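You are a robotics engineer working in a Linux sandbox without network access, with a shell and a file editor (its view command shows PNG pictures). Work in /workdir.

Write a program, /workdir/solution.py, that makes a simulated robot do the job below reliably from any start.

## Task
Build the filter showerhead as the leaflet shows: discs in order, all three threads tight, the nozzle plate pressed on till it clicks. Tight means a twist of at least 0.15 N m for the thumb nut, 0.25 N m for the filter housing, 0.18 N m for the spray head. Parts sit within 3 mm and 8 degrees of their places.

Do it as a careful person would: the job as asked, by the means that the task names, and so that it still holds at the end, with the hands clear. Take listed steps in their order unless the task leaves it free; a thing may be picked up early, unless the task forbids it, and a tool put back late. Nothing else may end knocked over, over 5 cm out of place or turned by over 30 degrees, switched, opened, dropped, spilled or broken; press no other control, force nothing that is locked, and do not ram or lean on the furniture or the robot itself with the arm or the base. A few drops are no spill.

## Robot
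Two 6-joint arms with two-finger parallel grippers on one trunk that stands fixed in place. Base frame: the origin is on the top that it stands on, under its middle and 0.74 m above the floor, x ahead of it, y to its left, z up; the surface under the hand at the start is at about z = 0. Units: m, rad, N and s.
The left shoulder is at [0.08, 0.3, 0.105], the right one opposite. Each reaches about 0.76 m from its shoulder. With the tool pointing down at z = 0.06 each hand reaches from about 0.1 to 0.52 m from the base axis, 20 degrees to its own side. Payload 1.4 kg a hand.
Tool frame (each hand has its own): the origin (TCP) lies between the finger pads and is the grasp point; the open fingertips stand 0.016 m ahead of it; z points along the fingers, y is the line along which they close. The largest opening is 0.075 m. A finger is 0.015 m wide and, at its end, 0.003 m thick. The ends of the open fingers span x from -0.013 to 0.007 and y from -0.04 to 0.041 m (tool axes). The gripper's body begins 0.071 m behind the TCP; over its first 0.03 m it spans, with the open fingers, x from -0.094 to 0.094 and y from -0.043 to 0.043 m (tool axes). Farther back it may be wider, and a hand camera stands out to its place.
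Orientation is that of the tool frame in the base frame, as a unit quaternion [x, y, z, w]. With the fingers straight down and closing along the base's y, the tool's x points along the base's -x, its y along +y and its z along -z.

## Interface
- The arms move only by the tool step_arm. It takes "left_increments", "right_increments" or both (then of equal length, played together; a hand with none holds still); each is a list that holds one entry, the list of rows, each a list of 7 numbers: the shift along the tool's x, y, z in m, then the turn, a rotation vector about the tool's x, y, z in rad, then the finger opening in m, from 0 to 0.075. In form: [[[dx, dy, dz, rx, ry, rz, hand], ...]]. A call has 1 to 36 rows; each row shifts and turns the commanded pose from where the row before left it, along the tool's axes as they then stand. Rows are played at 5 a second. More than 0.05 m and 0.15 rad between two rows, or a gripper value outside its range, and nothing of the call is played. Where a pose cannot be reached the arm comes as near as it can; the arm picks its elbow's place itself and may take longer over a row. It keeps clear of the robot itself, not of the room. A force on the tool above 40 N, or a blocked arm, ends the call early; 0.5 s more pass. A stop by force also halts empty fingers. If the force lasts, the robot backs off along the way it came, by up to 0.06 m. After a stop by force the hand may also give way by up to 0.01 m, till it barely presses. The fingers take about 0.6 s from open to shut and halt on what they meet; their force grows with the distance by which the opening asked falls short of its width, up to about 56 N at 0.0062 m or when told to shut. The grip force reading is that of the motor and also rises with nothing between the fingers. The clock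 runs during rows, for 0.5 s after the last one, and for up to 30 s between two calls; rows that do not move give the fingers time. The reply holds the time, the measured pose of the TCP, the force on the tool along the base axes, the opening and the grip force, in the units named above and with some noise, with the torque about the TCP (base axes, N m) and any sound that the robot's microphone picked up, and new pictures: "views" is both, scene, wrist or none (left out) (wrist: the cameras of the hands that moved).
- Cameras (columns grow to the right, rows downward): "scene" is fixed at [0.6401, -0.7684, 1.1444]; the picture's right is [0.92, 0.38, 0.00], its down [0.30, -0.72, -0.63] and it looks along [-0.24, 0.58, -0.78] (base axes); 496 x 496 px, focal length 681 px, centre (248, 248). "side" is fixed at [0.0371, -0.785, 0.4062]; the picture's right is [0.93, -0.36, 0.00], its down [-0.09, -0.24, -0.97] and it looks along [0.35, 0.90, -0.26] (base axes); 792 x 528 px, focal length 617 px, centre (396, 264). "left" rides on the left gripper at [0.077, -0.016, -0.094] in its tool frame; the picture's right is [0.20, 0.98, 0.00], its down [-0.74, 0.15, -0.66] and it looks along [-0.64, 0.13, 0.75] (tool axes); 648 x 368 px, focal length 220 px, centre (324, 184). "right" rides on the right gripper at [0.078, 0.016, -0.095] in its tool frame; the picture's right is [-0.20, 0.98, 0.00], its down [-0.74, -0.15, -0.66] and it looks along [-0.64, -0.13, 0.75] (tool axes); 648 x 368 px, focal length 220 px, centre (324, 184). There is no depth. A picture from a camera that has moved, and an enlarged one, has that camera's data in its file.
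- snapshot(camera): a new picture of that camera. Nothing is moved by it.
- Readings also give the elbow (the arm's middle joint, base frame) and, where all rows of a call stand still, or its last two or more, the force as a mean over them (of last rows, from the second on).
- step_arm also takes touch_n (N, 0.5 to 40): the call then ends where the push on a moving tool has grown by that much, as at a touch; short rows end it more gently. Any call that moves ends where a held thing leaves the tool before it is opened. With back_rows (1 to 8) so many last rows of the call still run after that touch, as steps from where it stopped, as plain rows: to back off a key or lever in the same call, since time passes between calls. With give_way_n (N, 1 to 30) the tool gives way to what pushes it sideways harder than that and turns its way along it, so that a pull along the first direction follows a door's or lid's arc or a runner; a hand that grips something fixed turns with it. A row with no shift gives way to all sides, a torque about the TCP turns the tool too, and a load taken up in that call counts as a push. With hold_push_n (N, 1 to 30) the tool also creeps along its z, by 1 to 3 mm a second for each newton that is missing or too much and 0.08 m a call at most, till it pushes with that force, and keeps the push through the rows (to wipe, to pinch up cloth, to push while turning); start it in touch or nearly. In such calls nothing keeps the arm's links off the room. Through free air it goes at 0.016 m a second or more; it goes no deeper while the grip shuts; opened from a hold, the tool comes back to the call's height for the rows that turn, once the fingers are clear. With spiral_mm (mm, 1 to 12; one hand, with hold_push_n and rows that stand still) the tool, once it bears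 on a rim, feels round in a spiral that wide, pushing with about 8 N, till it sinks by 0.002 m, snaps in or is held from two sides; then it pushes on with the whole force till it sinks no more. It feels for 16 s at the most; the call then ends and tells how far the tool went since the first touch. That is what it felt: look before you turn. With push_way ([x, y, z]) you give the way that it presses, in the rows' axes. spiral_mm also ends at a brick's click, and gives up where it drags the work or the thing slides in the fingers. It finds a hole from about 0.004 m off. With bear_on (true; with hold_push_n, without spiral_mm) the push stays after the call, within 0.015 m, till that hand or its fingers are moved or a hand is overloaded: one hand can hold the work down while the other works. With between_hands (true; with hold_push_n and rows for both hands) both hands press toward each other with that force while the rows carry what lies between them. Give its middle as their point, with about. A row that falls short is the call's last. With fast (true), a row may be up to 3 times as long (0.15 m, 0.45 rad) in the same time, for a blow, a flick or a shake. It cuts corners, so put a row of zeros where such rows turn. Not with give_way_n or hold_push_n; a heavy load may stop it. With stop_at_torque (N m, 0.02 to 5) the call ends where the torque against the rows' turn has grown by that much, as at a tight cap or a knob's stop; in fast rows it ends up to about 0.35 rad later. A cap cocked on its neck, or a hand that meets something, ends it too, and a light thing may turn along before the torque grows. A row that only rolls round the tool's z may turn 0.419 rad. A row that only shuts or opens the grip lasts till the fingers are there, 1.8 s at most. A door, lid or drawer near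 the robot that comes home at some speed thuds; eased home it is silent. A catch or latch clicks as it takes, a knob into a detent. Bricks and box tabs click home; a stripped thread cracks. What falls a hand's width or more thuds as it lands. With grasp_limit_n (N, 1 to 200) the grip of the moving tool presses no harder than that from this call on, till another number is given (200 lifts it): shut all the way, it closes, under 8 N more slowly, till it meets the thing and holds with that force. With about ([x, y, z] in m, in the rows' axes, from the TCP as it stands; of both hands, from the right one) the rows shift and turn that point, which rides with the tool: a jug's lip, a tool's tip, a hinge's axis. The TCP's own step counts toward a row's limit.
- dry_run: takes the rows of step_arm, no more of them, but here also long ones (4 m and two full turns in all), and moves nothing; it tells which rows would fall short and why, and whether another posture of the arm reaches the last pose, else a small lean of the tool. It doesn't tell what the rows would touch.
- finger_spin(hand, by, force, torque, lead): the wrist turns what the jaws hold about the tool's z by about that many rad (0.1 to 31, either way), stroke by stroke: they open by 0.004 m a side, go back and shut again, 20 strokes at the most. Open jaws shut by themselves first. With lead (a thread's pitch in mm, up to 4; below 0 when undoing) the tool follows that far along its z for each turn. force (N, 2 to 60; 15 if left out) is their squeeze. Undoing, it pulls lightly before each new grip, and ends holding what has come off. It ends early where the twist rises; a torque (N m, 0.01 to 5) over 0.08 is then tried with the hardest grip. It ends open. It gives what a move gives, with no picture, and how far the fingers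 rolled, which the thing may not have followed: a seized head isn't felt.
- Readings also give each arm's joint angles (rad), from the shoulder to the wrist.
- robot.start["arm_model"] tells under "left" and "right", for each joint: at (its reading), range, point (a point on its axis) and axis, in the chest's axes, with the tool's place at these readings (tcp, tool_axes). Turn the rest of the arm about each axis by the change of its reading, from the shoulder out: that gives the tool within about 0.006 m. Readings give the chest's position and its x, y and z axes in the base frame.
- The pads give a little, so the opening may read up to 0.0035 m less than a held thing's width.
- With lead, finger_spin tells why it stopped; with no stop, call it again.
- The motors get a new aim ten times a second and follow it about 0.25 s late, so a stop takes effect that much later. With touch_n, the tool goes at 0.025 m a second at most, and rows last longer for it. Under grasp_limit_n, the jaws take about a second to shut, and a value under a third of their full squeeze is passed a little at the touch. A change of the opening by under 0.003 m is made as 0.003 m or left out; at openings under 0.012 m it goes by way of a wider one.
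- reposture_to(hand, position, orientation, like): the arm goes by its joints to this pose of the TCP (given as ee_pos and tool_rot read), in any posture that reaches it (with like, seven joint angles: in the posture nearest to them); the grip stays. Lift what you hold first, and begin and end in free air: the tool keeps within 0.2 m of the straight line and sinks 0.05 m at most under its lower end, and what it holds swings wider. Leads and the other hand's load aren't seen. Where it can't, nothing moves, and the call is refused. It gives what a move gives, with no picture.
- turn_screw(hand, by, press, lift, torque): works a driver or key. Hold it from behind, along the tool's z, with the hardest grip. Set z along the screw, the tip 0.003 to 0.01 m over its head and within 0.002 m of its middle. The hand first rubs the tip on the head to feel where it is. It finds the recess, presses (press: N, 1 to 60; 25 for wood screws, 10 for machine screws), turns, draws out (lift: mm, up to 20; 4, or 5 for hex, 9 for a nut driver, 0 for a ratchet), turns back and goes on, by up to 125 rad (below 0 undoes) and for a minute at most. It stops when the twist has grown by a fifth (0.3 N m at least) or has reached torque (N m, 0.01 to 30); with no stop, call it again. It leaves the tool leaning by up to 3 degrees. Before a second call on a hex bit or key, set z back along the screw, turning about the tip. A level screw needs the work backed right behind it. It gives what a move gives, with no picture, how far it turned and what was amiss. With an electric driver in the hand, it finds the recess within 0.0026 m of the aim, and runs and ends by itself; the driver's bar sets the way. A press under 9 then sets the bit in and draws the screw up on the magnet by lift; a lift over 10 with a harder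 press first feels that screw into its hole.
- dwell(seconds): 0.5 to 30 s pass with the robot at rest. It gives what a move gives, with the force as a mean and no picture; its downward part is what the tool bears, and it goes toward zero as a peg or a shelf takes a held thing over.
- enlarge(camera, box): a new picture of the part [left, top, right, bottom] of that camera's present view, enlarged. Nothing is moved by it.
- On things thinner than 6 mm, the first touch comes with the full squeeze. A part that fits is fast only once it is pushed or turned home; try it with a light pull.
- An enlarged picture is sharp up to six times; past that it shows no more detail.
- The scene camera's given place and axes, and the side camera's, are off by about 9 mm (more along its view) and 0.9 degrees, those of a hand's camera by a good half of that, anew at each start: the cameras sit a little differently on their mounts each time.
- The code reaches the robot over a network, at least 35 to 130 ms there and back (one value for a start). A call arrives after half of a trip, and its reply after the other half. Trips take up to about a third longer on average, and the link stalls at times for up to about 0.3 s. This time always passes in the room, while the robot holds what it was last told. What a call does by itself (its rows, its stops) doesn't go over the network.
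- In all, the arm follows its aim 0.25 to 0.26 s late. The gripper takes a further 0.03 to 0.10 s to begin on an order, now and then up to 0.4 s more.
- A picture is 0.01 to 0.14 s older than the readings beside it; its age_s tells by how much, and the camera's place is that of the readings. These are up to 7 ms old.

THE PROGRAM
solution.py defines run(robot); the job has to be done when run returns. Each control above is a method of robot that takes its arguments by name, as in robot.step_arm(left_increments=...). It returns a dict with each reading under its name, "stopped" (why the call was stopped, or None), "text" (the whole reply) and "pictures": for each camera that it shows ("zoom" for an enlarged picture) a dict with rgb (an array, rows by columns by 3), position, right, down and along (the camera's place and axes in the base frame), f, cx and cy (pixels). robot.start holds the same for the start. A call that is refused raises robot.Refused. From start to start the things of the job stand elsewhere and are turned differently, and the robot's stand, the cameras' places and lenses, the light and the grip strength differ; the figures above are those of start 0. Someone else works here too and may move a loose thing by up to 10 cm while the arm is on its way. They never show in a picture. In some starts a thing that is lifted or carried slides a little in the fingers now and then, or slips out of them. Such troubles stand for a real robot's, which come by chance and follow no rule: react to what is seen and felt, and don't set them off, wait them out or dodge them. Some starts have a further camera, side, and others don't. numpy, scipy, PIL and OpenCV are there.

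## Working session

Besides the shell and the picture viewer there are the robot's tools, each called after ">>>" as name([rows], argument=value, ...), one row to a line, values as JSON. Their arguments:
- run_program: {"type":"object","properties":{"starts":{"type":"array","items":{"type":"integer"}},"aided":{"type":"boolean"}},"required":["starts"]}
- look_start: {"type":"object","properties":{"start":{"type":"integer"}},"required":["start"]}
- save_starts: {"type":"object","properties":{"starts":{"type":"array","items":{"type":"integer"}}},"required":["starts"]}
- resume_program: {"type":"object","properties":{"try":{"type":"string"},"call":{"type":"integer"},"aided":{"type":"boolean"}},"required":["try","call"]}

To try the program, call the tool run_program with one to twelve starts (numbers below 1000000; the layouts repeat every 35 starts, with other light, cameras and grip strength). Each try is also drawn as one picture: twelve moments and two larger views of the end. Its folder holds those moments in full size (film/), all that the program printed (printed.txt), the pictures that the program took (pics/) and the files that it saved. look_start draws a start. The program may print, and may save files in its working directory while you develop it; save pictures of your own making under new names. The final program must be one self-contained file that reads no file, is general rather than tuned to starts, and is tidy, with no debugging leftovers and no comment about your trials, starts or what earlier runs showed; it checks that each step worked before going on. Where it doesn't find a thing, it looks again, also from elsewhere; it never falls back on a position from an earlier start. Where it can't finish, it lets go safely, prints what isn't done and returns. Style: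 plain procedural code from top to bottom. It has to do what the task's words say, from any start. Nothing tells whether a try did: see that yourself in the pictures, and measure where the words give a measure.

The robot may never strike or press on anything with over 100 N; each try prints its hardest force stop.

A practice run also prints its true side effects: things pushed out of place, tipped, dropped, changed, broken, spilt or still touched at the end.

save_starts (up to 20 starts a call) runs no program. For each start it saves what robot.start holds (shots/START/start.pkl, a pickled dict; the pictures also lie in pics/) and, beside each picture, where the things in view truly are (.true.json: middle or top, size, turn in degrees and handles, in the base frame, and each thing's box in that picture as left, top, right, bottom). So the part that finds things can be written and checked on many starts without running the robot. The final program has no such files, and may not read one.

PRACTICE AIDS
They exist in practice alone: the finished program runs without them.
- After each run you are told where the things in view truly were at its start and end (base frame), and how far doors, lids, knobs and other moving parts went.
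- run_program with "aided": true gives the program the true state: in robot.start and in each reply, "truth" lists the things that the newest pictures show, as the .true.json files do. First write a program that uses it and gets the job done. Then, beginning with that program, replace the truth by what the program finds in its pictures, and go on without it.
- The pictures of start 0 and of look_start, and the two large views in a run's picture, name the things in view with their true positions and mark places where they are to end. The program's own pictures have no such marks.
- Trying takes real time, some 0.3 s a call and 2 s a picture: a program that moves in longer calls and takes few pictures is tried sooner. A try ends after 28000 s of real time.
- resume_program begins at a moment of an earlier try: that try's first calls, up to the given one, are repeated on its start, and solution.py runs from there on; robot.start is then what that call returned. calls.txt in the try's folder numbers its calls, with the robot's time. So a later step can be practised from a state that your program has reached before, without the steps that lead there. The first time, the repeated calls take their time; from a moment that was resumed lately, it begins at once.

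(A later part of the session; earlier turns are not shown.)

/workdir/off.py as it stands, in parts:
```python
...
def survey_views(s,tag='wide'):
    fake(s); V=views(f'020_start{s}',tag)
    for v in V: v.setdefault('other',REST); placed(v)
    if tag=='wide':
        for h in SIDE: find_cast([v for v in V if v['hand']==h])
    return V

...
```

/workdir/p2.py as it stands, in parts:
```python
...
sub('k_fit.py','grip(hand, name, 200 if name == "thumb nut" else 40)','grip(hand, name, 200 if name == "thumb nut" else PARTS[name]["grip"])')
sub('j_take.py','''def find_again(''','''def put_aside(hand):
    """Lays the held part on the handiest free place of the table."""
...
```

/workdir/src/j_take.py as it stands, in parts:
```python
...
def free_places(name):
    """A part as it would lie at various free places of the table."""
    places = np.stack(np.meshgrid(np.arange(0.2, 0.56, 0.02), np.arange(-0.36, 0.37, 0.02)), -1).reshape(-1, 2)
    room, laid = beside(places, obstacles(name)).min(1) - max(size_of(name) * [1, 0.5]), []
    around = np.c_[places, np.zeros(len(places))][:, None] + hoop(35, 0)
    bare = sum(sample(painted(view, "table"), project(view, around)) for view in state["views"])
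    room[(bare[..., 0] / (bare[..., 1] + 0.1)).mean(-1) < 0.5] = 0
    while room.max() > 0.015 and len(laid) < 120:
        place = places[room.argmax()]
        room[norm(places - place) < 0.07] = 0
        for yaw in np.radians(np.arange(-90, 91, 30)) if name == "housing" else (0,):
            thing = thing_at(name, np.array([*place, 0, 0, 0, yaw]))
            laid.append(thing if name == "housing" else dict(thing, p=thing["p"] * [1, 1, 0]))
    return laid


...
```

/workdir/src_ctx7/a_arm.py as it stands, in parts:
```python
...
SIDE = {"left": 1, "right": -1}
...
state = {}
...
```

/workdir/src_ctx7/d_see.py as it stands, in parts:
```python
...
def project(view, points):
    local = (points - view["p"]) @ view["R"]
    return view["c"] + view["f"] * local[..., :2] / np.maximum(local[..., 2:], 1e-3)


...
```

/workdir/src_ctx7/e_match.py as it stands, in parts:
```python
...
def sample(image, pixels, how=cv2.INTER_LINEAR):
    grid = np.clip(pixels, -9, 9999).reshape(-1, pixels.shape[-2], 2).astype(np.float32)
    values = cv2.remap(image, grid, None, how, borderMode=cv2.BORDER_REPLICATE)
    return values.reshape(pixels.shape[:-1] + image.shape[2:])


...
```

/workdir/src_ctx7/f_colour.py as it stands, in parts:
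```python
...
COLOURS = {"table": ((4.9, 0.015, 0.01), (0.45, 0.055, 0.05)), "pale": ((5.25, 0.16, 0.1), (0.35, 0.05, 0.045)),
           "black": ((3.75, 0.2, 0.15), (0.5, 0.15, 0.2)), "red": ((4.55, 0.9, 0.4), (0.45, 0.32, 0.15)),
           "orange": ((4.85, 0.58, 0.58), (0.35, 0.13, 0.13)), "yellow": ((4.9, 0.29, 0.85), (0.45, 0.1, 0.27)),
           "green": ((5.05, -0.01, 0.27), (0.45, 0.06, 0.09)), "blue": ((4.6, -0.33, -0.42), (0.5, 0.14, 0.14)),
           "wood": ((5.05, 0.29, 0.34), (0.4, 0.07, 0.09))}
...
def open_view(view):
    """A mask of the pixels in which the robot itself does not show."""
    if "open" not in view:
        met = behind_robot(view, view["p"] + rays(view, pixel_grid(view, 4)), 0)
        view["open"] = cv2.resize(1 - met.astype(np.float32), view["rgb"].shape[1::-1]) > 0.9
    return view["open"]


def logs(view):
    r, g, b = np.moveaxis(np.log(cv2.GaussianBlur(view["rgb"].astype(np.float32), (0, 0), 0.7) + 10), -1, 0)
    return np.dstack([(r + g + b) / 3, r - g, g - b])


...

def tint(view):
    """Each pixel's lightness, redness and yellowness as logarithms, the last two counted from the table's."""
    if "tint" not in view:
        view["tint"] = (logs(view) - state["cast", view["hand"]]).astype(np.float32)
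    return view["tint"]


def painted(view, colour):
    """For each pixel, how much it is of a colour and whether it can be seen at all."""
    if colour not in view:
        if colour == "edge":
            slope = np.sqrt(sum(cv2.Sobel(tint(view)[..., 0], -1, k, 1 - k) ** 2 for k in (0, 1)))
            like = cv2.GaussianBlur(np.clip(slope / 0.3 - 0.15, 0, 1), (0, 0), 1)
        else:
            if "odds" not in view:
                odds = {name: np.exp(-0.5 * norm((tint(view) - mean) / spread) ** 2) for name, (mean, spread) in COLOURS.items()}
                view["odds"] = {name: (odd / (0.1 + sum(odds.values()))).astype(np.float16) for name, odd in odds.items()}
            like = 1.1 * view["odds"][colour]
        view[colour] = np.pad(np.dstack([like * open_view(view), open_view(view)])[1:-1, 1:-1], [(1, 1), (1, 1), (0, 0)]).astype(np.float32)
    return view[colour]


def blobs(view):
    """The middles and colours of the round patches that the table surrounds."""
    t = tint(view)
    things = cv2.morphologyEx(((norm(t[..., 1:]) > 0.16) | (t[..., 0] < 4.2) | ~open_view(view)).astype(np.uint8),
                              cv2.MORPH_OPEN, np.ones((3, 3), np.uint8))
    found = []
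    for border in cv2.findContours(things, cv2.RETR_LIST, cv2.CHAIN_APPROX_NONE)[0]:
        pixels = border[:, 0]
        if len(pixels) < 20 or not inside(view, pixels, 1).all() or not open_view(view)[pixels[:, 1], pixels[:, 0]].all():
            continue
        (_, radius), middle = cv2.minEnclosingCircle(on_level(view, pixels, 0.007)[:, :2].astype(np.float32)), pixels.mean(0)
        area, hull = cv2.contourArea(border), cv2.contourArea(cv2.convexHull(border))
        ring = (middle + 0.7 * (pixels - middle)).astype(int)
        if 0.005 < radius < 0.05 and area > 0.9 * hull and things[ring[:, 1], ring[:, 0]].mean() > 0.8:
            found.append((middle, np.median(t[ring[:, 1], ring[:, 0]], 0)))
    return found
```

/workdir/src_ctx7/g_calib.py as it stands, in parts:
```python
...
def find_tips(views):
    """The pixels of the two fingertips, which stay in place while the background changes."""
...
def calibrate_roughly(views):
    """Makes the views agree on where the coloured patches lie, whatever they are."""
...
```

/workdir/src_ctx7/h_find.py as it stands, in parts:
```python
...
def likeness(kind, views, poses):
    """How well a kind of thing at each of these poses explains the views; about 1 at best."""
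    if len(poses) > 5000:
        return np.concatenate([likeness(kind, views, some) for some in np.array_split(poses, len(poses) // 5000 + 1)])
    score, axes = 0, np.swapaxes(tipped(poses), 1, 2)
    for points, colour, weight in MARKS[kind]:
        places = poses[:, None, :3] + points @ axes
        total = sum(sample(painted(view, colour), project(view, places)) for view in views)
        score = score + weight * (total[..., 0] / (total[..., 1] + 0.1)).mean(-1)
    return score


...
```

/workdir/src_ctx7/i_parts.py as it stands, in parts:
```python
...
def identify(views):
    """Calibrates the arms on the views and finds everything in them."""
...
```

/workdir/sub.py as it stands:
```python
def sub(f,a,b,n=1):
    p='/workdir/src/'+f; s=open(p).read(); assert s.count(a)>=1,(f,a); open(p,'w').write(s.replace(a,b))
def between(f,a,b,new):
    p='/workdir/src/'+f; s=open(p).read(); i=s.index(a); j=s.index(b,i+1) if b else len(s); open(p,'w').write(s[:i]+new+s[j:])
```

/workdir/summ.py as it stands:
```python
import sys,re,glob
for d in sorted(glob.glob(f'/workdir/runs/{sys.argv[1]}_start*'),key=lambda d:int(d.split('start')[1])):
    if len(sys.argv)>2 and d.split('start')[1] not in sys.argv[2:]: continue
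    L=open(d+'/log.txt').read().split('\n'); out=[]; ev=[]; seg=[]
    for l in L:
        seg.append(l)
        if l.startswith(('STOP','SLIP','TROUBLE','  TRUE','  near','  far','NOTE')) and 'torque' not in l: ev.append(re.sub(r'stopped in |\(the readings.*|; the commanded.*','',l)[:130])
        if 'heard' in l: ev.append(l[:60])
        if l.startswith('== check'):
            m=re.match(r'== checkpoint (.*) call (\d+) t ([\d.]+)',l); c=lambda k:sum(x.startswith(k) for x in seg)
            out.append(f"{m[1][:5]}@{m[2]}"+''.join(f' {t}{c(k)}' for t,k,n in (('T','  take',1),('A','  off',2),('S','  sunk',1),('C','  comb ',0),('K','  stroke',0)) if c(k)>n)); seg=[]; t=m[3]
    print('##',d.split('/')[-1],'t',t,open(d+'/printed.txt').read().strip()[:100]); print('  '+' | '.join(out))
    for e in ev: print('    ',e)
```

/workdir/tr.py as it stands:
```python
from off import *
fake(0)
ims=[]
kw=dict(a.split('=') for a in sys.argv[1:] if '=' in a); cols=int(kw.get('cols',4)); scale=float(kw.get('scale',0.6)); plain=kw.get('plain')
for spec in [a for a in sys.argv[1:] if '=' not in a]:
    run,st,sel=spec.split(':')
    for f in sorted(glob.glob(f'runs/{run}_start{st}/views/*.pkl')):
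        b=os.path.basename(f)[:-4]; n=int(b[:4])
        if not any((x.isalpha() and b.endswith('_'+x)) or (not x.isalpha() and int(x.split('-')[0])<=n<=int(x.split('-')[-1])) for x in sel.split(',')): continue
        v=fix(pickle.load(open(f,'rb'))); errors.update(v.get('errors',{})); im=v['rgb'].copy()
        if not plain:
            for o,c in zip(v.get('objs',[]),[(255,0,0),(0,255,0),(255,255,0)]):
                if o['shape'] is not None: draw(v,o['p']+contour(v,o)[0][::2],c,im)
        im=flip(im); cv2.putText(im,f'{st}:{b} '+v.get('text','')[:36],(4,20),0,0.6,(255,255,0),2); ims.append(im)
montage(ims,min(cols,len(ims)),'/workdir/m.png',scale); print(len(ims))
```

```bash
cd /workdir; ls runs | tail -12; for d in runs/053_*; do echo $d; ls $d; tail -3 $d/printed.txt; tail -2 $d/calls.txt | cut -c1-200; done; free -m; cat /sys/fs/cgroup/memory.max /sys/fs/cgroup/memory.peak /sys/fs/cgroup/memory.events 2>/dev/null; df -h /workdir /tmp; du -sh runs; ps aux --sort=-rss | head -5 | cut -c1-200; dmesg 2>/dev/null | tail -5
```

```text
052_start0
052_start1
052_start3
052_start5
053_start10
053_start2
053_start3
053_start4
053_start6
053_start7
053_start8
053_start9
runs/053_start10
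pics
printed.txt
solution.py
runs/053_start2
pics
printed.txt
solution.py
runs/053_start3
pics
printed.txt
solution.py
runs/053_start4
pics
printed.txt
solution.py
runs/053_start6
calls.txt
film
film.png
pics
printed.txt
solution.py
35 61.2 s snapshot
36 65.9 s step_arm
runs/053_start7
calls.txt
film
film.png
pics
printed.txt
solution.py
35 58.7 s snapshot
36 63.2 s step_arm
runs/053_start8
pics
printed.txt
solution.py
runs/053_start9
pics
printed.txt
solution.py
               total        used        free      shared  buff/cache   available
Mem:            3984         306        3732          13         139        3678
Swap:              0           0           0
Filesystem      Size  Used Avail Use% Mounted on
/dev/vda        252G  3.4G   78G   5% /
/dev/vda        252G  3.4G   78G   5% /
1.8G	runs
USER       PID %CPU %MEM    VSZ   RSS TTY      STAT START   TIME COMMAND
root         1  0.9  0.3  68324 14152 ?        S<Ll 07:03   0:48 /process_api --firecracker-init --addr 0.0.0.0:2024 --max-ws-buffer-size 32768 --block-local-connections --log-vsock-port 5002 --contro
agent     3518  0.0  0.1   7112  4236 ?        R    08:25   0:00 ps aux --sort=-rss
agent     3520  0.0  0.0   7696  3428 ?        S    08:25   0:00 cut -c1-200tail: cannot open 'runs/053_start10/calls.txt' for reading: No such file or directory
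tail: cannot open 'runs/053_start2/calls.txt' for reading: No such file or directory
tail: cannot open 'runs/053_start3/calls.txt' for reading: No such file or directory
tail: cannot open 'runs/053_start4/calls.txt' for reading: No such file or directory
tail: cannot open 'runs/053_start8/calls.txt' for reading: No such file or directory
tail: cannot open 'runs/053_start9/calls.txt' for reading: No such file or directory
```

```bash
cd /workdir; cat > mem.py <<'EOF'
import resource
def m(t): print(t, resource.getrusage(resource.RUSAGE_SELF).ru_maxrss//1024,'MB',flush=True)
from off import *
m('import')
V=survey_views(6); m('views')
for h in SIDE: find_tips([v for v in V if v['hand']==h])
m('tips')
calibrate_roughly(V); m('rough')
t0=time.time(); identify(V); m('identify'); print(time.time()-t0)
print({k:getattr(x,'nbytes',0)//1000 for k,x in V[0].items() if getattr(x,'nbytes',0)>1e5})
EOF
python3 mem.py; ls runs/053_start2/pics | tail -3; ls runs/053_start6/pics | tail -3; ls -la --time-style=full-iso runs/053_start2/pics | tail -2;  ls -la --time-style=full-iso runs/053_start6/ 
```

```text
import 99 MB
views 124 MB
tips 196 MB
rough 217 MB
identify 765 MB
47.037392139434814
{'rgb': 715, 'tint': 2861, 'open': 238, 'pale': 1907, 'edge': 1907, 'table': 1907, 'wood': 1907, 'red': 1907, 'soft': 2861, 'yellow': 1907, 'orange': 1907, 'green': 1907, 'black': 1907, 'blue': 1907}
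069_zoom.png
070_right.json
070_right.png
041_right.png
043_right.json
043_right.png
-rw-r--r-- 1 agent agent    199 1970-01-01 00:00:00.000000000 +0000 070_right.json
-rw-r--r-- 1 agent agent 386872 1970-01-01 00:00:00.000000000 +0000 070_right.png
total 1212
drwxr-xr-x  4 agent agent    4096 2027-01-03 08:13:56.220430504 +0000 .
drwxr-xr-x 95 agent agent    4096 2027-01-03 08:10:41.412423384 +0000 ..
-rw-r--r--  1 agent agent     671 1970-01-01 00:00:00.000000000 +0000 calls.txt
drwxr-xr-x  2 agent agent    4096 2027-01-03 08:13:55.848430490 +0000 film
-rw-r--r--  1 agent agent 1129405 1970-01-01 00:00:00.000000000 +0000 film.png
drwxr-xr-x  2 agent agent    4096 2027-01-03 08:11:14.902544220 +0000 pics
-rw-r--r--  1 agent agent       0 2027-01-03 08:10:41.700423394 +0000 printed.txt
-rw-r--r--  1 agent agent   87086 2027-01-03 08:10:41.416618546 +0000 solution.py
```

```bash
cd /workdir; cat > p3.py <<'EOF'
from sub import *
between('f_colour.py','def tint(','def blobs','''def tint(view):
    """Each pixel's lightness, redness and yellowness as logarithms, the last two counted from the table's."""
    return logs(view) - state["cast", view["hand"]].astype(np.float32)


def painted(view, colour):
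    """For each pixel, how much it is of a colour and whether it can be seen at all, from 0 to 200."""
    if colour not in view:
        t = tint(view)
        odds = {name: np.exp(-0.5 * (((t - np.float32(mean)) / np.float32(spread)) ** 2).sum(-1)) for name, (mean, spread) in COLOURS.items()}
        total = 0.1 + sum(odds.values())
        likes = {name: 1.1 * odd / total for name, odd in odds.items()}
        slope = np.sqrt(sum(cv2.Sobel(t[..., 0], -1, k, 1 - k) ** 2 for k in (0, 1)))
        likes["edge"] = cv2.GaussianBlur(np.clip(slope / 0.3 - 0.15, 0, 1), (0, 0), 1)
        seen = 200 * np.pad(open_view(view)[1:-1, 1:-1], 1).astype(np.float32)
        view.update({name: np.dstack([like * seen + 0.5, seen]).astype(np.uint8) for name, like in likes.items()})
    return view[colour]


def share(views, colour, points):
    """How much of a colour the views show at each of these points."""
    total = sum(sample(painted(view, colour), project(view, points)).astype(np.float32) for view in views)
    return total[..., 0] / (total[..., 1] + 20)


''')
sub('h_find.py','''        places = poses[:, None, :3] + points @ axes
        total = sum(sample(painted(view, colour), project(view, places)) for view in views)
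        score = score + weight * (total[..., 0] / (total[..., 1] + 0.1)).mean(-1)
''','''        score = score + weight * share(views, colour, poses[:, None, :3] + points @ axes).mean(-1)
''')
sub('j_take.py','''    bare = sum(sample(painted(view, "table"), project(view, around)) for view in state["views"])
    room[(bare[..., 0] / (bare[..., 1] + 0.1)).mean(-1) < 0.5] = 0
''','''    room[share(state["views"], "table", around).mean(-1) < 0.5] = 0
''')
EOF
python3 tf.py 6 13; python3 p3.py; python3 mem.py; python3 tf.py 6 13; python3 -c "
import numpy, cv2; print(cv2.getNumThreads()); numpy.show_runtime()" 2>&1 | grep -i "thread\|^[0-9]"
```

```text
6 leaf:112(11) boar:77[44] stan:105[45] copp:109(4) clay:95(3) zeol:105(3) carb:91(4) thum:87(3) firs:111(6) seco:112(3) calc:88(5) spra:97(2) nozz:113(2) flow:77(9) hous:108(5) seal:101(3)t4 wash:90(4)t33 46
13 leaf:111(17) boar:57[89] stan:110[93] copp:105(5) clay:80(3) zeol:99(4) carb:108(4) thum:104(5) firs:117(3) seco:119(1) calc:103(2) spra:100(4) nozz:106(2) flow:101(3) hous:89(8) seal:106(2)t18 wash:94(3)t1 43
import 99 MB
views 124 MB
tips 195 MB
rough 195 MB
identify 446 MB
43.31914281845093
{'rgb': 715, 'open': 238, 'table': 476, 'pale': 476, 'black': 476, 'red': 476, 'orange': 476, 'yellow': 476, 'green': 476, 'blue': 476, 'wood': 476, 'edge': 476, 'soft': 2861}
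6 leaf:112(9) boar:77[44] stan:105[45] copp:109(4) clay:95(2) zeol:105(3) carb:91(4) thum:87(3) firs:111(5) seco:112(2) calc:88(4) spra:97(3) nozz:113(1) flow:76(9) hous:108(6) seal:102(4)t4 wash:87(4)t30 44
13 leaf:111(17) boar:57[89] stan:110[93] copp:105(5) clay:80(3) zeol:99(4) carb:108(4) thum:104(5) firs:118(3) seco:119(1) calc:103(2) spra:99(4) nozz:106(2) flow:102(4) hous:89(8) seal:106(2)t18 wash:94(3)t3 47
2
WARNING: `threadpoolctl` not found in system! Install it by `pip install threadpoolctl`. Once installed, try `np.show_runtime` again for more detailed build information
```

>>> run_program(starts=[2,3,4,6,7], aided=true)

```text
start 2: the program ran to its end; ended at 1812 s after 1075 calls; force stops 0; side effects: none; picture: runs/054_start2/film.png
truly, at the start (base frame, m): housing seal middle [0.34, -0.215, 0.02], turned -90.0 degrees; mesh screen middle [0.306, 0.05, 0.004], turned -8.0 degrees; copper filter disc middle [0.174, 0.219, 0.007], turned 117.0 degrees; calcium filter disc middle [0.514, -0.141, 0.007], turned -2.0 degrees; carbon filter disc middle [0.393, 0.057, 0.007], turned -52.0 degrees; clay filter disc middle [0.225, 0.084, 0.007], turned -126.0 degrees; zeolite filter disc middle [0.443, 0.291, 0.007], turned -33.0 degrees; mesh screen middle [0.505, -0.015, 0.004], turned 82.0 degrees; flow limiter middle [0.457, -0.177, 0.01], turned 42.0 degrees; rubber washer middle [0.34, -0.28, 0.02], turned -90.0 degrees; thumb nut middle [0.44, 0.129, 0.007], turned -9.0 degrees; filter housing middle [0.554, -0.393, 0.029], turned -13.0 degrees; spray head middle [0.293, -0.123, 0.031], turned -63.0 degrees; nozzle plate middle [0.334, -0.477, 0.007], turned -164.0 degrees; leaflet middle [0.672, 0.128, 0.133],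 turned -90.0 degrees
truly, at the end (base frame, m): housing seal middle [0.409, -0.05, 0.063], turned -86.0 degrees; mesh screen middle [0.411, -0.05, 0.078], turned -27.0 degrees; copper filter disc middle [0.41, -0.051, 0.088], turned -33.0 degrees; calcium filter disc middle [0.41, -0.051, 0.101], turned 16.0 degrees; carbon filter disc middle [0.41, -0.05, 0.114], turned -88.0 degrees; clay filter disc middle [0.41, -0.05, 0.127], turned -158.0 degrees; zeolite filter disc middle [0.41, -0.05, 0.14], turned -150.0 degrees; mesh screen middle [0.41, -0.05, 0.151], turned 142.0 degrees; flow limiter middle [0.434, -0.153, 0.007], turned 43.0 degrees; rubber washer middle [0.34, -0.28, 0.02], turned -90.0 degrees; thumb nut middle [0.41, -0.05, 0.161], turned -121.0 degrees; filter housing middle [0.41, -0.05, 0.131], turned 118.0 degrees; spray head middle [0.293, -0.123, 0.031], turned -63.0 degrees; nozzle plate middle [0.334, -0.477, 0.007], turned -164.0 degrees
Stopped: the flow limiter is nowhere to be seen. Not done: flow limiter, washer, spray head, nozzle plate.

start 3: the program ran to its end; ended at 522 s after 340 calls; force stops 0; side effects: none; picture: runs/054_start3/film.png
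truly, at the start (base frame, m): housing seal middle [0.265, 0.067, 0.02], turned -135.0 degrees; mesh screen middle [0.555, 0.459, 0.004], turned -16.0 degrees; copper filter disc middle [0.74, 0.249, 0.007], turned -42.0 degrees; calcium filter disc middle [0.394, 0.397, 0.007], turned -140.0 degrees; carbon filter disc middle [0.605, 0.135, 0.007], turned -70.0 degrees; clay filter disc middle [0.524, 0.27, 0.007], turned -133.0 degrees; zeolite filter disc middle [0.3, 0.194, 0.007], turned 58.0 degrees; mesh screen middle [0.641, 0.248, 0.004], turned -117.0 degrees; flow limiter middle [0.267, -0.111, 0.01], turned 127.0 degrees; rubber washer middle [0.217, 0.02, 0.019], turned -132.0 degrees; thumb nut middle [0.652, 0.366, 0.007], turned 66.0 degrees; filter housing middle [0.161, -0.137, 0.029], turned -101.0 degrees; spray head middle [0.409, 0.28, 0.031], turned -140.0 degrees; nozzle plate middle [0.335, -0.009, 0.007], turned 178.0 degrees; masking tape middle [0.262, -0.488, 0.013], turned -140.0 degrees
truly, at the end (base frame, m): housing seal middle [0.431, 0.135, 0.063], turned -111.0 degrees; mesh screen middle [0.432, 0.134, 0.078], turned -70.0 degrees; copper filter disc middle [0.74, 0.249, 0.007], turned -42.0 degrees; calcium filter disc middle [0.394, 0.397, 0.007], turned -140.0 degrees; carbon filter disc middle [0.605, 0.135, 0.007], turned -70.0 degrees; clay filter disc middle [0.524, 0.27, 0.007], turned -133.0 degrees; zeolite filter disc middle [0.3, 0.194, 0.007], turned 58.0 degrees; mesh screen middle [0.641, 0.248, 0.004], turned -117.0 degrees; flow limiter middle [0.267, -0.111, 0.01], turned 127.0 degrees; rubber washer middle [0.217, 0.02, 0.019], turned -132.0 degrees; thumb nut middle [0.652, 0.366, 0.007], turned 66.0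 degrees; filter housing middle [0.161, -0.137, 0.029], turned -101.0 degrees; spray head middle [0.409, 0.28, 0.031], turned -140.0 degrees; nozzle plate middle [0.335, -0.009, 0.007], turned 178.0 degrees; masking tape middle [0.262, -0.488, 0.013], turned -140.0 degrees
Stopped: neither hand can take the copper disc. Not done: copper disc, calcium disc, carbon disc, clay disc, zeolite disc, second mesh, thumb nut, housing, flow limiter, washer, spray head, nozzle plate.

start 4: the program ran to its end; ended at 2533 s after 1608 calls; force stops 0; side effects: none; picture: runs/054_start4/film.png
truly, at the start (base frame, m): housing seal middle [0.34, -0.215, 0.02], turned -90.0 degrees; mesh screen middle [0.211, -0.059, 0.004], turned 176.0 degrees; copper filter disc middle [0.141, 0.086, 0.007], turned 41.0 degrees; calcium filter disc middle [0.319, -0.014, 0.007], turned -157.0 degrees; carbon filter disc middle [0.422, 0.171, 0.007], turned 87.0 degrees; clay filter disc middle [0.219, 0.269, 0.007], turned -37.0 degrees; zeolite filter disc middle [0.42, 0.318, 0.007], turned 56.0 degrees; mesh screen middle [0.5, 0.087, 0.004], turned -38.0 degrees; flow limiter middle [0.578, -0.352, 0.01], turned 149.0 degrees; rubber washer middle [0.34, -0.28, 0.02], turned -90.0 degrees; thumb nut middle [0.309, 0.197, 0.007], turned 23.0 degrees; filter housing middle [0.554, -0.449, 0.029], turned -12.0 degrees; spray head middle [0.518, -0.053, 0.031], turned 68.0 degrees; nozzle plate middle [0.223, -0.153, 0.007], turned 92.0 degrees; leaflet middle [0.679, 0.232, 0.133], turned -89.0 degrees
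truly, at the end (base frame, m): housing seal middle [0.41, -0.051, 0.063], turned 4.0 degrees; mesh screen middle [0.411, -0.05, 0.078], turned 156.0 degrees; copper filter disc middle [0.41, -0.049, 0.088], turned 6.0 degrees; calcium filter disc middle [0.411, -0.05, 0.101], turned 179.0 degrees; carbon filter disc middle [0.411, -0.05, 0.114], turned -17.0 degrees; clay filter disc middle [0.41, -0.05, 0.127], turned 175.0 degrees; zeolite filter disc middle [0.41, -0.05, 0.14], turned -77.0 degrees; mesh screen middle [0.41, -0.05, 0.151], turned -147.0 degrees; flow limiter middle [0.41, -0.05, 0.195], turned -172.0 degrees; thumb nut middle [0.41, -0.05, 0.161], turned -87.0 degrees; filter housing middle [0.41, -0.05, 0.131], turned 128.0 degrees; spray head middle [0.41, -0.05, 0.214], turned 57.0 degrees; nozzle plate middle [0.41, -0.05, 0.243], turned 62.0 degrees

start 6: the program ran to its end; ended at 1832 s after 1158 calls; force stops 0; side effects: none; picture: runs/054_start6/film.png
truly, at the start (base frame, m): housing seal middle [0.198, -0.009, 0.02], turned -131.0 degrees; mesh screen middle [0.334, 0.312, 0.004], turned 43.0 degrees; copper filter disc middle [0.522, 0.054, 0.007], turned -78.0 degrees; calcium filter disc middle [0.396, 0.396, 0.007], turned 35.0 degrees; carbon filter disc middle [0.52, 0.272, 0.007], turned 69.0 degrees; clay filter disc middle [0.353, 0.193, 0.007], turned -97.0 degrees; zeolite filter disc middle [0.457, 0.162, 0.007], turned 99.0 degrees; mesh screen middle [0.639, 0.193, 0.004], turned -101.0 degrees; flow limiter middle [0.012, -0.182, 0.01], turned -26.0 degrees; rubber washer middle [0.152, -0.052, 0.016], turned -142.0 degrees; thumb nut middle [0.46, 0.025, 0.007], turned -117.0 degrees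; filter housing middle [0.194, -0.166, 0.029], turned -133.0 degrees; spray head middle [0.389, -0.046, 0.031], turned -71.0 degrees; nozzle plate middle [0.234, 0.129, 0.007], turned 30.0 degrees; masking tape middle [0.191, -0.559, 0.013], turned -140.0 degrees; leaflet middle [0.691, -0.003, 0.133], turned -131.0 degrees
truly, at the end (base frame, m): housing seal middle [0.36, 0.063, 0.063], turned -123.0 degrees; mesh screen middle [0.36, 0.063, 0.151], turned -10.0 degrees; copper filter disc middle [0.361, 0.063, 0.089], turned -66.0 degrees; calcium filter disc middle [0.361, 0.063, 0.101], turned -33.0 degrees; carbon filter disc middle [0.361, 0.063, 0.114], turned 23.0 degrees; clay filter disc middle [0.361, 0.063, 0.127], turned -130.0 degrees; zeolite filter disc middle [0.361, 0.064, 0.14], turned 63.0 degrees; mesh screen middle [0.361, 0.063, 0.078], turned -132.0 degrees; flow limiter middle [0.361, 0.064, 0.195], turned 64.0 degrees; rubber washer middle [0.499, -0.057, 0.01], turned 157.0 degrees; thumb nut middle [0.361, 0.064, 0.161], turned -115.0 degrees; filter housing middle [0.361, 0.064, 0.131], turned 126.0 degrees; spray head middle [0.389, -0.046, 0.031], turned -71.0 degrees; nozzle plate middle [0.234, 0.129, 0.007], turned 30.0 degrees; masking tape middle [0.191, -0.559, 0.013], turned -140.0 degrees
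Stopped: the washer does not sit in its place. Not done: washer, spray head, nozzle plate.

start 7: the program ran to its end; ended at 2122 s after 1474 calls; force stops 0; side effects: none; picture: runs/054_start7/film.png
truly, at the start (base frame, m): housing seal middle [0.29, -0.165, 0.02], turned -90.0 degrees; mesh screen middle [0.215, 0.116, 0.004], turned 172.0 degrees; copper filter disc middle [0.394, 0.29, 0.007], turned -133.0 degrees; calcium filter disc middle [0.272, 0.276, 0.007], turned 45.0 degrees; carbon filter disc middle [0.494, 0.024, 0.007], turned 119.0 degrees; clay filter disc middle [0.34, 0.419, 0.007], turned 132.0 degrees; zeolite filter disc middle [0.263, -0.074, 0.007], turned -92.0 degrees; mesh screen middle [0.497, 0.189, 0.004], turned 32.0 degrees; flow limiter middle [0.224, -0.001, 0.01], turned 31.0 degrees; rubber washer middle [0.29, -0.23, 0.02], turned -90.0 degrees; filter housing middle [0.465, -0.185, 0.029], turned 103.0 degrees; spray head middle [0.384, 0.094, 0.031], turned 178.0 degrees; nozzle plate middle [0.502, -0.38, 0.007], turned -119.0 degrees; leaflet middle [0.66, 0.247, 0.133], turned -91.0 degrees; masking tape middle [0.68, -0.56, 0.013], turned -95.0 degrees
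truly, at the end (base frame, m): housing seal middle [0.36, 0.0, 0.063], turned -48.0 degrees; mesh screen middle [0.361, 0.0, 0.078], turned 152.0 degrees; copper filter disc middle [0.361, 0.0, 0.088], turned 109.0 degrees; calcium filter disc middle [0.361, 0.0, 0.101], turned -151.0 degrees; carbon filter disc middle [0.361, 0.0, 0.114], turned 99.0 degrees; clay filter disc middle [0.361, 0.001, 0.127], turned -49.0 degrees; zeolite filter disc middle [0.36, 0.001, 0.14], turned -103.0 degrees; mesh screen middle [0.36, 0.001, 0.151], turned -79.0 degrees; flow limiter middle [0.36, 0.0, 0.195], turned 48.0 degrees; rubber washer middle [0.79, -0.446, 0.003], turned 0.0 degrees; thumb nut middle [0.36, 0.0, 0.161], turned 178.0 degrees; filter housing middle [0.36, 0.0, 0.131], turned 134.0 degrees; spray head middle [0.384, 0.094, 0.031], turned 178.0 degrees; nozzle plate middle [0.502, -0.38, 0.007], turned -119.0 degrees; leaflet middle [0.66, 0.247, 0.133], turned -91.0 degrees
Stopped: neither hand can take the washer. Not done: washer, spray head, nozzle plate.
```

```bash
cd /workdir; python3 summ.py 054 | cut -c1-330; sed -n '5p;15p;30p;45p' mon.txt | cut -c1-200; grep -h "checkpoint" runs/054_start4/log.txt | sed -n '1p;2p;$p'
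```

```text
## 054_start2 t 1811.6 Stopped: the flow limiter is nowhere to be seen. Not done: flow limiter, washer, spray head, nozzle 
  surve@57 | seal@172 C2 | first@221 | coppe@301 T2 | calci@345 | carbo@393 | clay @464 T2 | zeoli@542 T2 | secon@589 | thumb@838 T2 K18 | housi@1018 T2 K11 | stopp@1075
     STOP 408 row 1 (left hand): the held thing left the tool
     TROUBLE the clay disc slipped out of the fingers
       TRUE clay disc [233  78   7] tilt 0 yaw -125.0 size [0.046, 0.046, 0.013]
       near 1.17 [0.2365 0.0749 0.0006]
     STOP 1031 row 7 (right hand): the held thing left the tool
     TROUBLE the flow limiter slipped out of the fingers
       TRUE flow limiter [ 434 -153    7] tilt 90 yaw 43.0 size [0.013, 0.013, 0.02]
       near 0.61 [ 0.4391 -0.1578 -0.0001]
       far 0.56 [ 0.4357 -0.1558  0.0005]
## 054_start3 t 512.6 Stopped: neither hand can take the copper disc. Not done: copper disc, calcium disc, carbon disc, cl
  surve@56 | seal@294 C6 | first@337 | stopp@338
     STOP 171 row 6 (left hand): the held thing left the tool
     TROUBLE neither hand can take the copper disc
       TRUE copper disc [740 249   7] tilt 0 yaw -42.0 size [0.046, 0.046, 0.013]
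## 054_start4 t 2532.9 
  surve@56 | seal@165 C2 | first@206 | coppe@247 | calci@294 | carbo@373 T2 | clay @446 T2 | zeoli@518 T2 | secon@612 T2 S2 | thumb@1072 T2 K29 | housi@1243 T2 K11 | flow @1283 | washe@1383 C2 | spray@1544 K11 | nozzl@1608
       TEXT 1602 heard: snap
## 054_start6 t 1829.4 Stopped: the washer does not sit in its place. Not done: washer, spray head, nozzle plate.
  surve@56 | seal@158 C2 | first@204 | coppe@266 T2 | calci@313 | carbo@361 | clay @409 | zeoli@457 | secon@506 | thumb@754 K20 | housi@926 T2 K12 | flow @1012 T2 A3 | stopp@1157 T2 A4 C1
       near 1.08 [ 0.5621  0.1023 -0.0014]
       near 0.95 [ 0.0054 -0.1809 -0.0003]
       TEXT 1110 heard: thud
## 054_start7 t 2122.4 Stopped: neither hand can take the washer. Not done: washer, spray head, nozzle plate.
  surve@57 | seal@376 C8 | first@426 | coppe@503 T2 | calci@585 T2 | carbo@639 | clay @718 T2 | zeoli@768 | secon@847 T2 | thumb@1167 T2 A6 S5 K17 | housi@1342 T2 K11 | flow @1388 | stopp@1474 T2
     STOP 1403 row 5 (right hand): the held thing left the tool
     TROUBLE the washer slipped out of the fingers
       TRUE washer [ 248 -313    3] tilt 0 yaw 153.0 size [0.021, 0.02, 0.005]
       near 0.85 [ 0.2565 -0.3151  0.003 ]
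     STOP 1429 row 14 (right hand): the held thing left the tool
       TEXT 1429 heard: thud
     TROUBLE the washer slipped out of the fingers
       TRUE washer [ 790 -446    3] tilt 91 yaw 0.0 size [0.021, 0.02, 0.005]
       near 0.66 [ 0.338  -0.2391  0.0072]
       far 0.9 [0.1013 0.2924 0.0157]
     TROUBLE neither hand can take the washer
       TRUE washer [ 790 -446    3] tilt 91 yaw 0.0 size [0.021, 0.02, 0.005]
08:33:37 4.93 1494 29.0 287316 python3.13;28.7 287312 python3.13;31.8 287236 python3.13;30.2 287192 python3.13;27.3 282056 python3.13; 0.9 17620 process_api; 0.2 15512 python3.13;
08:40:17 0.20 1629 15.3 379240 python3.13;15.2 377276 python3.13;15.0 373672 python3.13;15.5 371800 python3.13; 0.9 18256 process_api; 0.3 16368 python3.13; 0.3 16348 python3.13;
08:50:18 0.00 1630 8.9 379296 python3.13; 8.5 377312 python3.13; 8.4 373720 python3.13; 8.0 371860 python3.13; 0.8 17048 process_api; 0.3 16452 python3.13; 0.3 16376 python3.13;
09:00:18 0.08 1000 6.4 379332 python3.13; 5.6 373724 python3.13; 0.4 16372 python3.13; 0.3 16196 python3.13; 0.8 15568 process_api; 1.5 14304 python3.13; 0.0 4224 sh;
== checkpoint survey call 56 t 131.4 cpu 74 MB 445 wall 65325
== checkpoint seal call 165 t 294.1 cpu 76 MB 445 wall 65428
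== checkpoint nozzle plate call 1608 t 2532.9 cpu 111 MB 445 wall 68017
```

```bash
cd /workdir; pkill -f "seq 1 150"; grep -h "checkpoint" runs/054_start4/log.txt | awk '{print $(NF-6), $NF}' | awk 'NR>1{printf "%.2f ", ($2-b)/($1-a)} {a=$1;b=$2}'; echo; sed -n '/checkpoint flow/,$p' runs/054_start6/log.txt | cut -c1-170; echo; sed -n '/checkpoint flow/,$p' runs/054_start7/log.txt | cut -c1-170; echo;  sed -n '/checkpoint flow/,/checkpoint washer/p' runs/054_start4/log.txt | cut -c1-170
```

```text
0.63 0.78 0.79 0.78 0.65 0.67 0.80 0.95 1.60 0.95 0.85 0.79 1.33 0.92 
== checkpoint flow limiter call 1012 t 1648.0 cpu 100 MB 465 wall 66637
washer None inf shift (np.float64(0.21220031766707514), 'right')
  take [ 40. -24.] [143. -50.  15.] [ 0.57 -0.34  0.75]
  look 1016 washer 0.66 [-1.4 -0.6 -1.9] [ 0.48 -0.36  0.8 ]
  look 1018 washer 0.72 [ 1.4 -0.1 -0.1] [ 0.47 -0.36  0.81]
  at [0.1 0.5 0.6]
  grip n1025 F [-0.2  0.2  0.1] w 0.0195 g 6.1
washer left 0.07 shift (inf,)
  take [ 42. -90.] [500.  40.   0.] [0. 0. 1.]
  look 1046 washer 0.77 [ 0.7 -3.6 -1.4] [-0.    0.01  1.  ]
  look 1051 washer 0.80 [ 1.1  2.4 -0.3] [ 0. -0.  1.]
  at [-0.2 -0.3  0.6]
  grip n1062 F [ 0.2 -0.2  1.7] w 0.0121 g 4.9
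  tower 1070 left 0.45 0.56 [-2.5  1.1  0.3] [  1.8  -2.6 216.6] [-1.7  2.5]
  tower 1071 right 0.40 0.34 [-3.6 -1.4 -0.1] [ -6.    3.6 217.2] [11.  -5.7]
  off [-6.9  2.2  3.9] [11.2 -4.6]
  tower 1076 left 0.33 0.47 [1.3 2.3 0.1] [-19.8  14.9 251.3] [-6.4  2.9]
  tower 1077 right 0.45 0.19 [-1.3  1.6  0. ] [-18.3  15.7 249.5] [-4.7  2.6]
  off [-19.8  14.9  38.3] [-6.4  2.9]
  tower 1082 left 0.37 0.42 [-1.1  0.6 -0.1] [ -4.2   3.3 240.1] [ 9.3 -6.3]
  tower 1083 right 0.35 0.36 [-2.5  0.4 -0.1] [ -6.8   2.5 234.1] [-1.4  1.3]
  off [-5.4  3.9 24.1] [-1.9  0.2]
  tower 1088 left 0.49 0.47 [-1.7  2.3  0.2] [ -4.    1.1 210.8] [ 0.3 -1.6]
  tower 1089 right 0.40 0.26 [-3.5 -1.4 -0.1] [ -4.5   2.7 214.5] [ 6.4 -7.7]
  off [-5.3  1.8 -0.4] [ 7.7 -5.8]
  sunk [  0.3  -1.1 208.4] n1109 F [ 0.8 -0.2  1.4] w 0.0121 g 5.5
  TEXT 1110 heard: thud
  comb 1119 left -36 0.55 [-2.2  2.5 -0.1]
  centred 199.2 n1136 F [ 1.1 -0.2 -0.1] w 0.0191 g 0.0 [17.6 17.6 16.5 15.1 13.4 10.2  9.   7.3  5.8  4.9  4.   2.6  2.6  1.4  0.6 -0.7]
  combed 1138 centred
  combed 200.0
  pushed 3 196.5 n1154 F [ 0.1 -1.   1.4] w 0.016 g 0.1
  combed 1156 -12.4
== checkpoint stopped call 1157 t 1829.4 cpu 104 MB 465 wall 66736

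== checkpoint flow limiter call 1388 t 1974.0 cpu 109 MB 455 wall 66750
washer None inf shift (np.float64(0.07850980137418612), 'right')
  take [ 40. -54.] [ 299. -229.   17.] [ 0.01 -0.02  1.  ]
  look 1392 washer 0.70 [ 1.9 -3.1  0.3] [-0.01  0.02  1.  ]
  look 1394 washer 0.79 [-0.7  1.7  0.5] [-0.01  0.01  1.  ]
  at [ 0.4 -0.2  0.3]
  grip n1402 F [-0.6  0.7  3.9] w 0.0158 g 4.8
STOP 1403 stopped in row 5 (right hand): the held thing left the tool; the commanded pose is now the measured one
TROUBLE the washer slipped out of the fingers
  TRUE washer [ 248 -313    3] tilt 0 yaw 153.0 size [0.021, 0.02, 0.005]
  near 0.85 [ 0.2565 -0.3151  0.003 ]
  again 1413 washer
  again 1413 washer
washer right 0.16 shift (inf,)
  take [42. 96.] [ 257. -315.    3.] [-0.06  0.42  0.91]
  look 1416 washer 0.37 [ 1.  -6.8  4. ] [-0.06  0.42  0.91]
  look 1419 washer 0.38 [ 1.2 -0.  -3.1] [-0.04  0.44  0.9 ]
  at [-0.1  0.2  0.2]
  grip n1427 F [-0.9  0.4 -0.8] w 0.0135 g 2.5
STOP 1429 stopped in row 14 (right hand): the held thing left the tool; the commanded pose is now the measured one
  TEXT 1429 heard: thud
TROUBLE the washer slipped out of the fingers
  TRUE washer [ 790 -446    3] tilt 91 yaw 0.0 size [0.021, 0.02, 0.005]
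  near 0.66 [ 0.338  -0.2391  0.0072]
  again 1439 washer
  again 1439 washer
  far 0.9 [0.1013 0.2924 0.0157]
washer None inf shift (inf, None)
TROUBLE neither hand can take the washer
  TRUE washer [ 790 -446    3] tilt 91 yaw 0.0 size [0.021, 0.02, 0.005]
== checkpoint stopped call 1474 t 2122.4 cpu 117 MB 455 wall 66841

== checkpoint flow limiter call 1283 t 2024.9 cpu 104 MB 445 wall 67443
washer right 0.05 shift (inf,)
  take [ 42. -66.] [ 356. -283.   17.] [ 0.01 -0.02  1.  ]
  look 1287 washer 0.73 [-0.3 -2.3 -0.6] [-0.01  0.02  1.  ]
  look 1290 washer 0.77 [0.  1.2 0.7] [-0.  0.  1.]
  at [ 1.   0.2 -0. ]
  grip n1299 F [-0.4  0.3  3.9] w 0.0148 g 6.4
  tower 1306 right 0.50 0.49 [-1.8 -1.6  0.1] [  4.2   0.4 212.4] [-0.3  1. ]
  tower 1307 left 0.42 0.41 [-2.1  1.   0. ] [  0.6  -2.3 213.8] [ 0.8 -0.2]
  off [ 0.2 -1.7  0.1] [-0.3  0.9]
  sunk [  0.3  -0.1 205.2] n1312 F [0.5 0.7 0.7] w 0.0143 g 2.2
  comb 1320 right 36 0.56 [-2.4 -1.4 -0.2]
  centred 198.6 n1328 F [0.5 0.5 0.9] w 0.0198 g 5.8 [ 9.4  8.7  6.4  4.7  2.6  1.  -0.9]
  combed 1330 centred
  combed 201.3
  pushed 3 200.6 n1350 F [-0.8 -0.5  3. ] w 0.0159 g 0.0
  combed 1352 -0.4
  comb 1360 right -18 0.45 [-2.   1.3  0.4]
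  combed 202.3
  pushed 3 201.7 n1380 F [ 0.2 -0.9  2.3] w 0.0159 g 0.1
  combed 1382 1.0
== checkpoint washer call 1383 t 2148.2 cpu 106 MB 445 wall 67541
```

```bash
cd /workdir; python3 tr.py 054:6:1016-1018,1051,1070-1089 054:7:1392-1394,1416-1419 054:4:1306 cols=4 scale=0.62
```

```text
16
```

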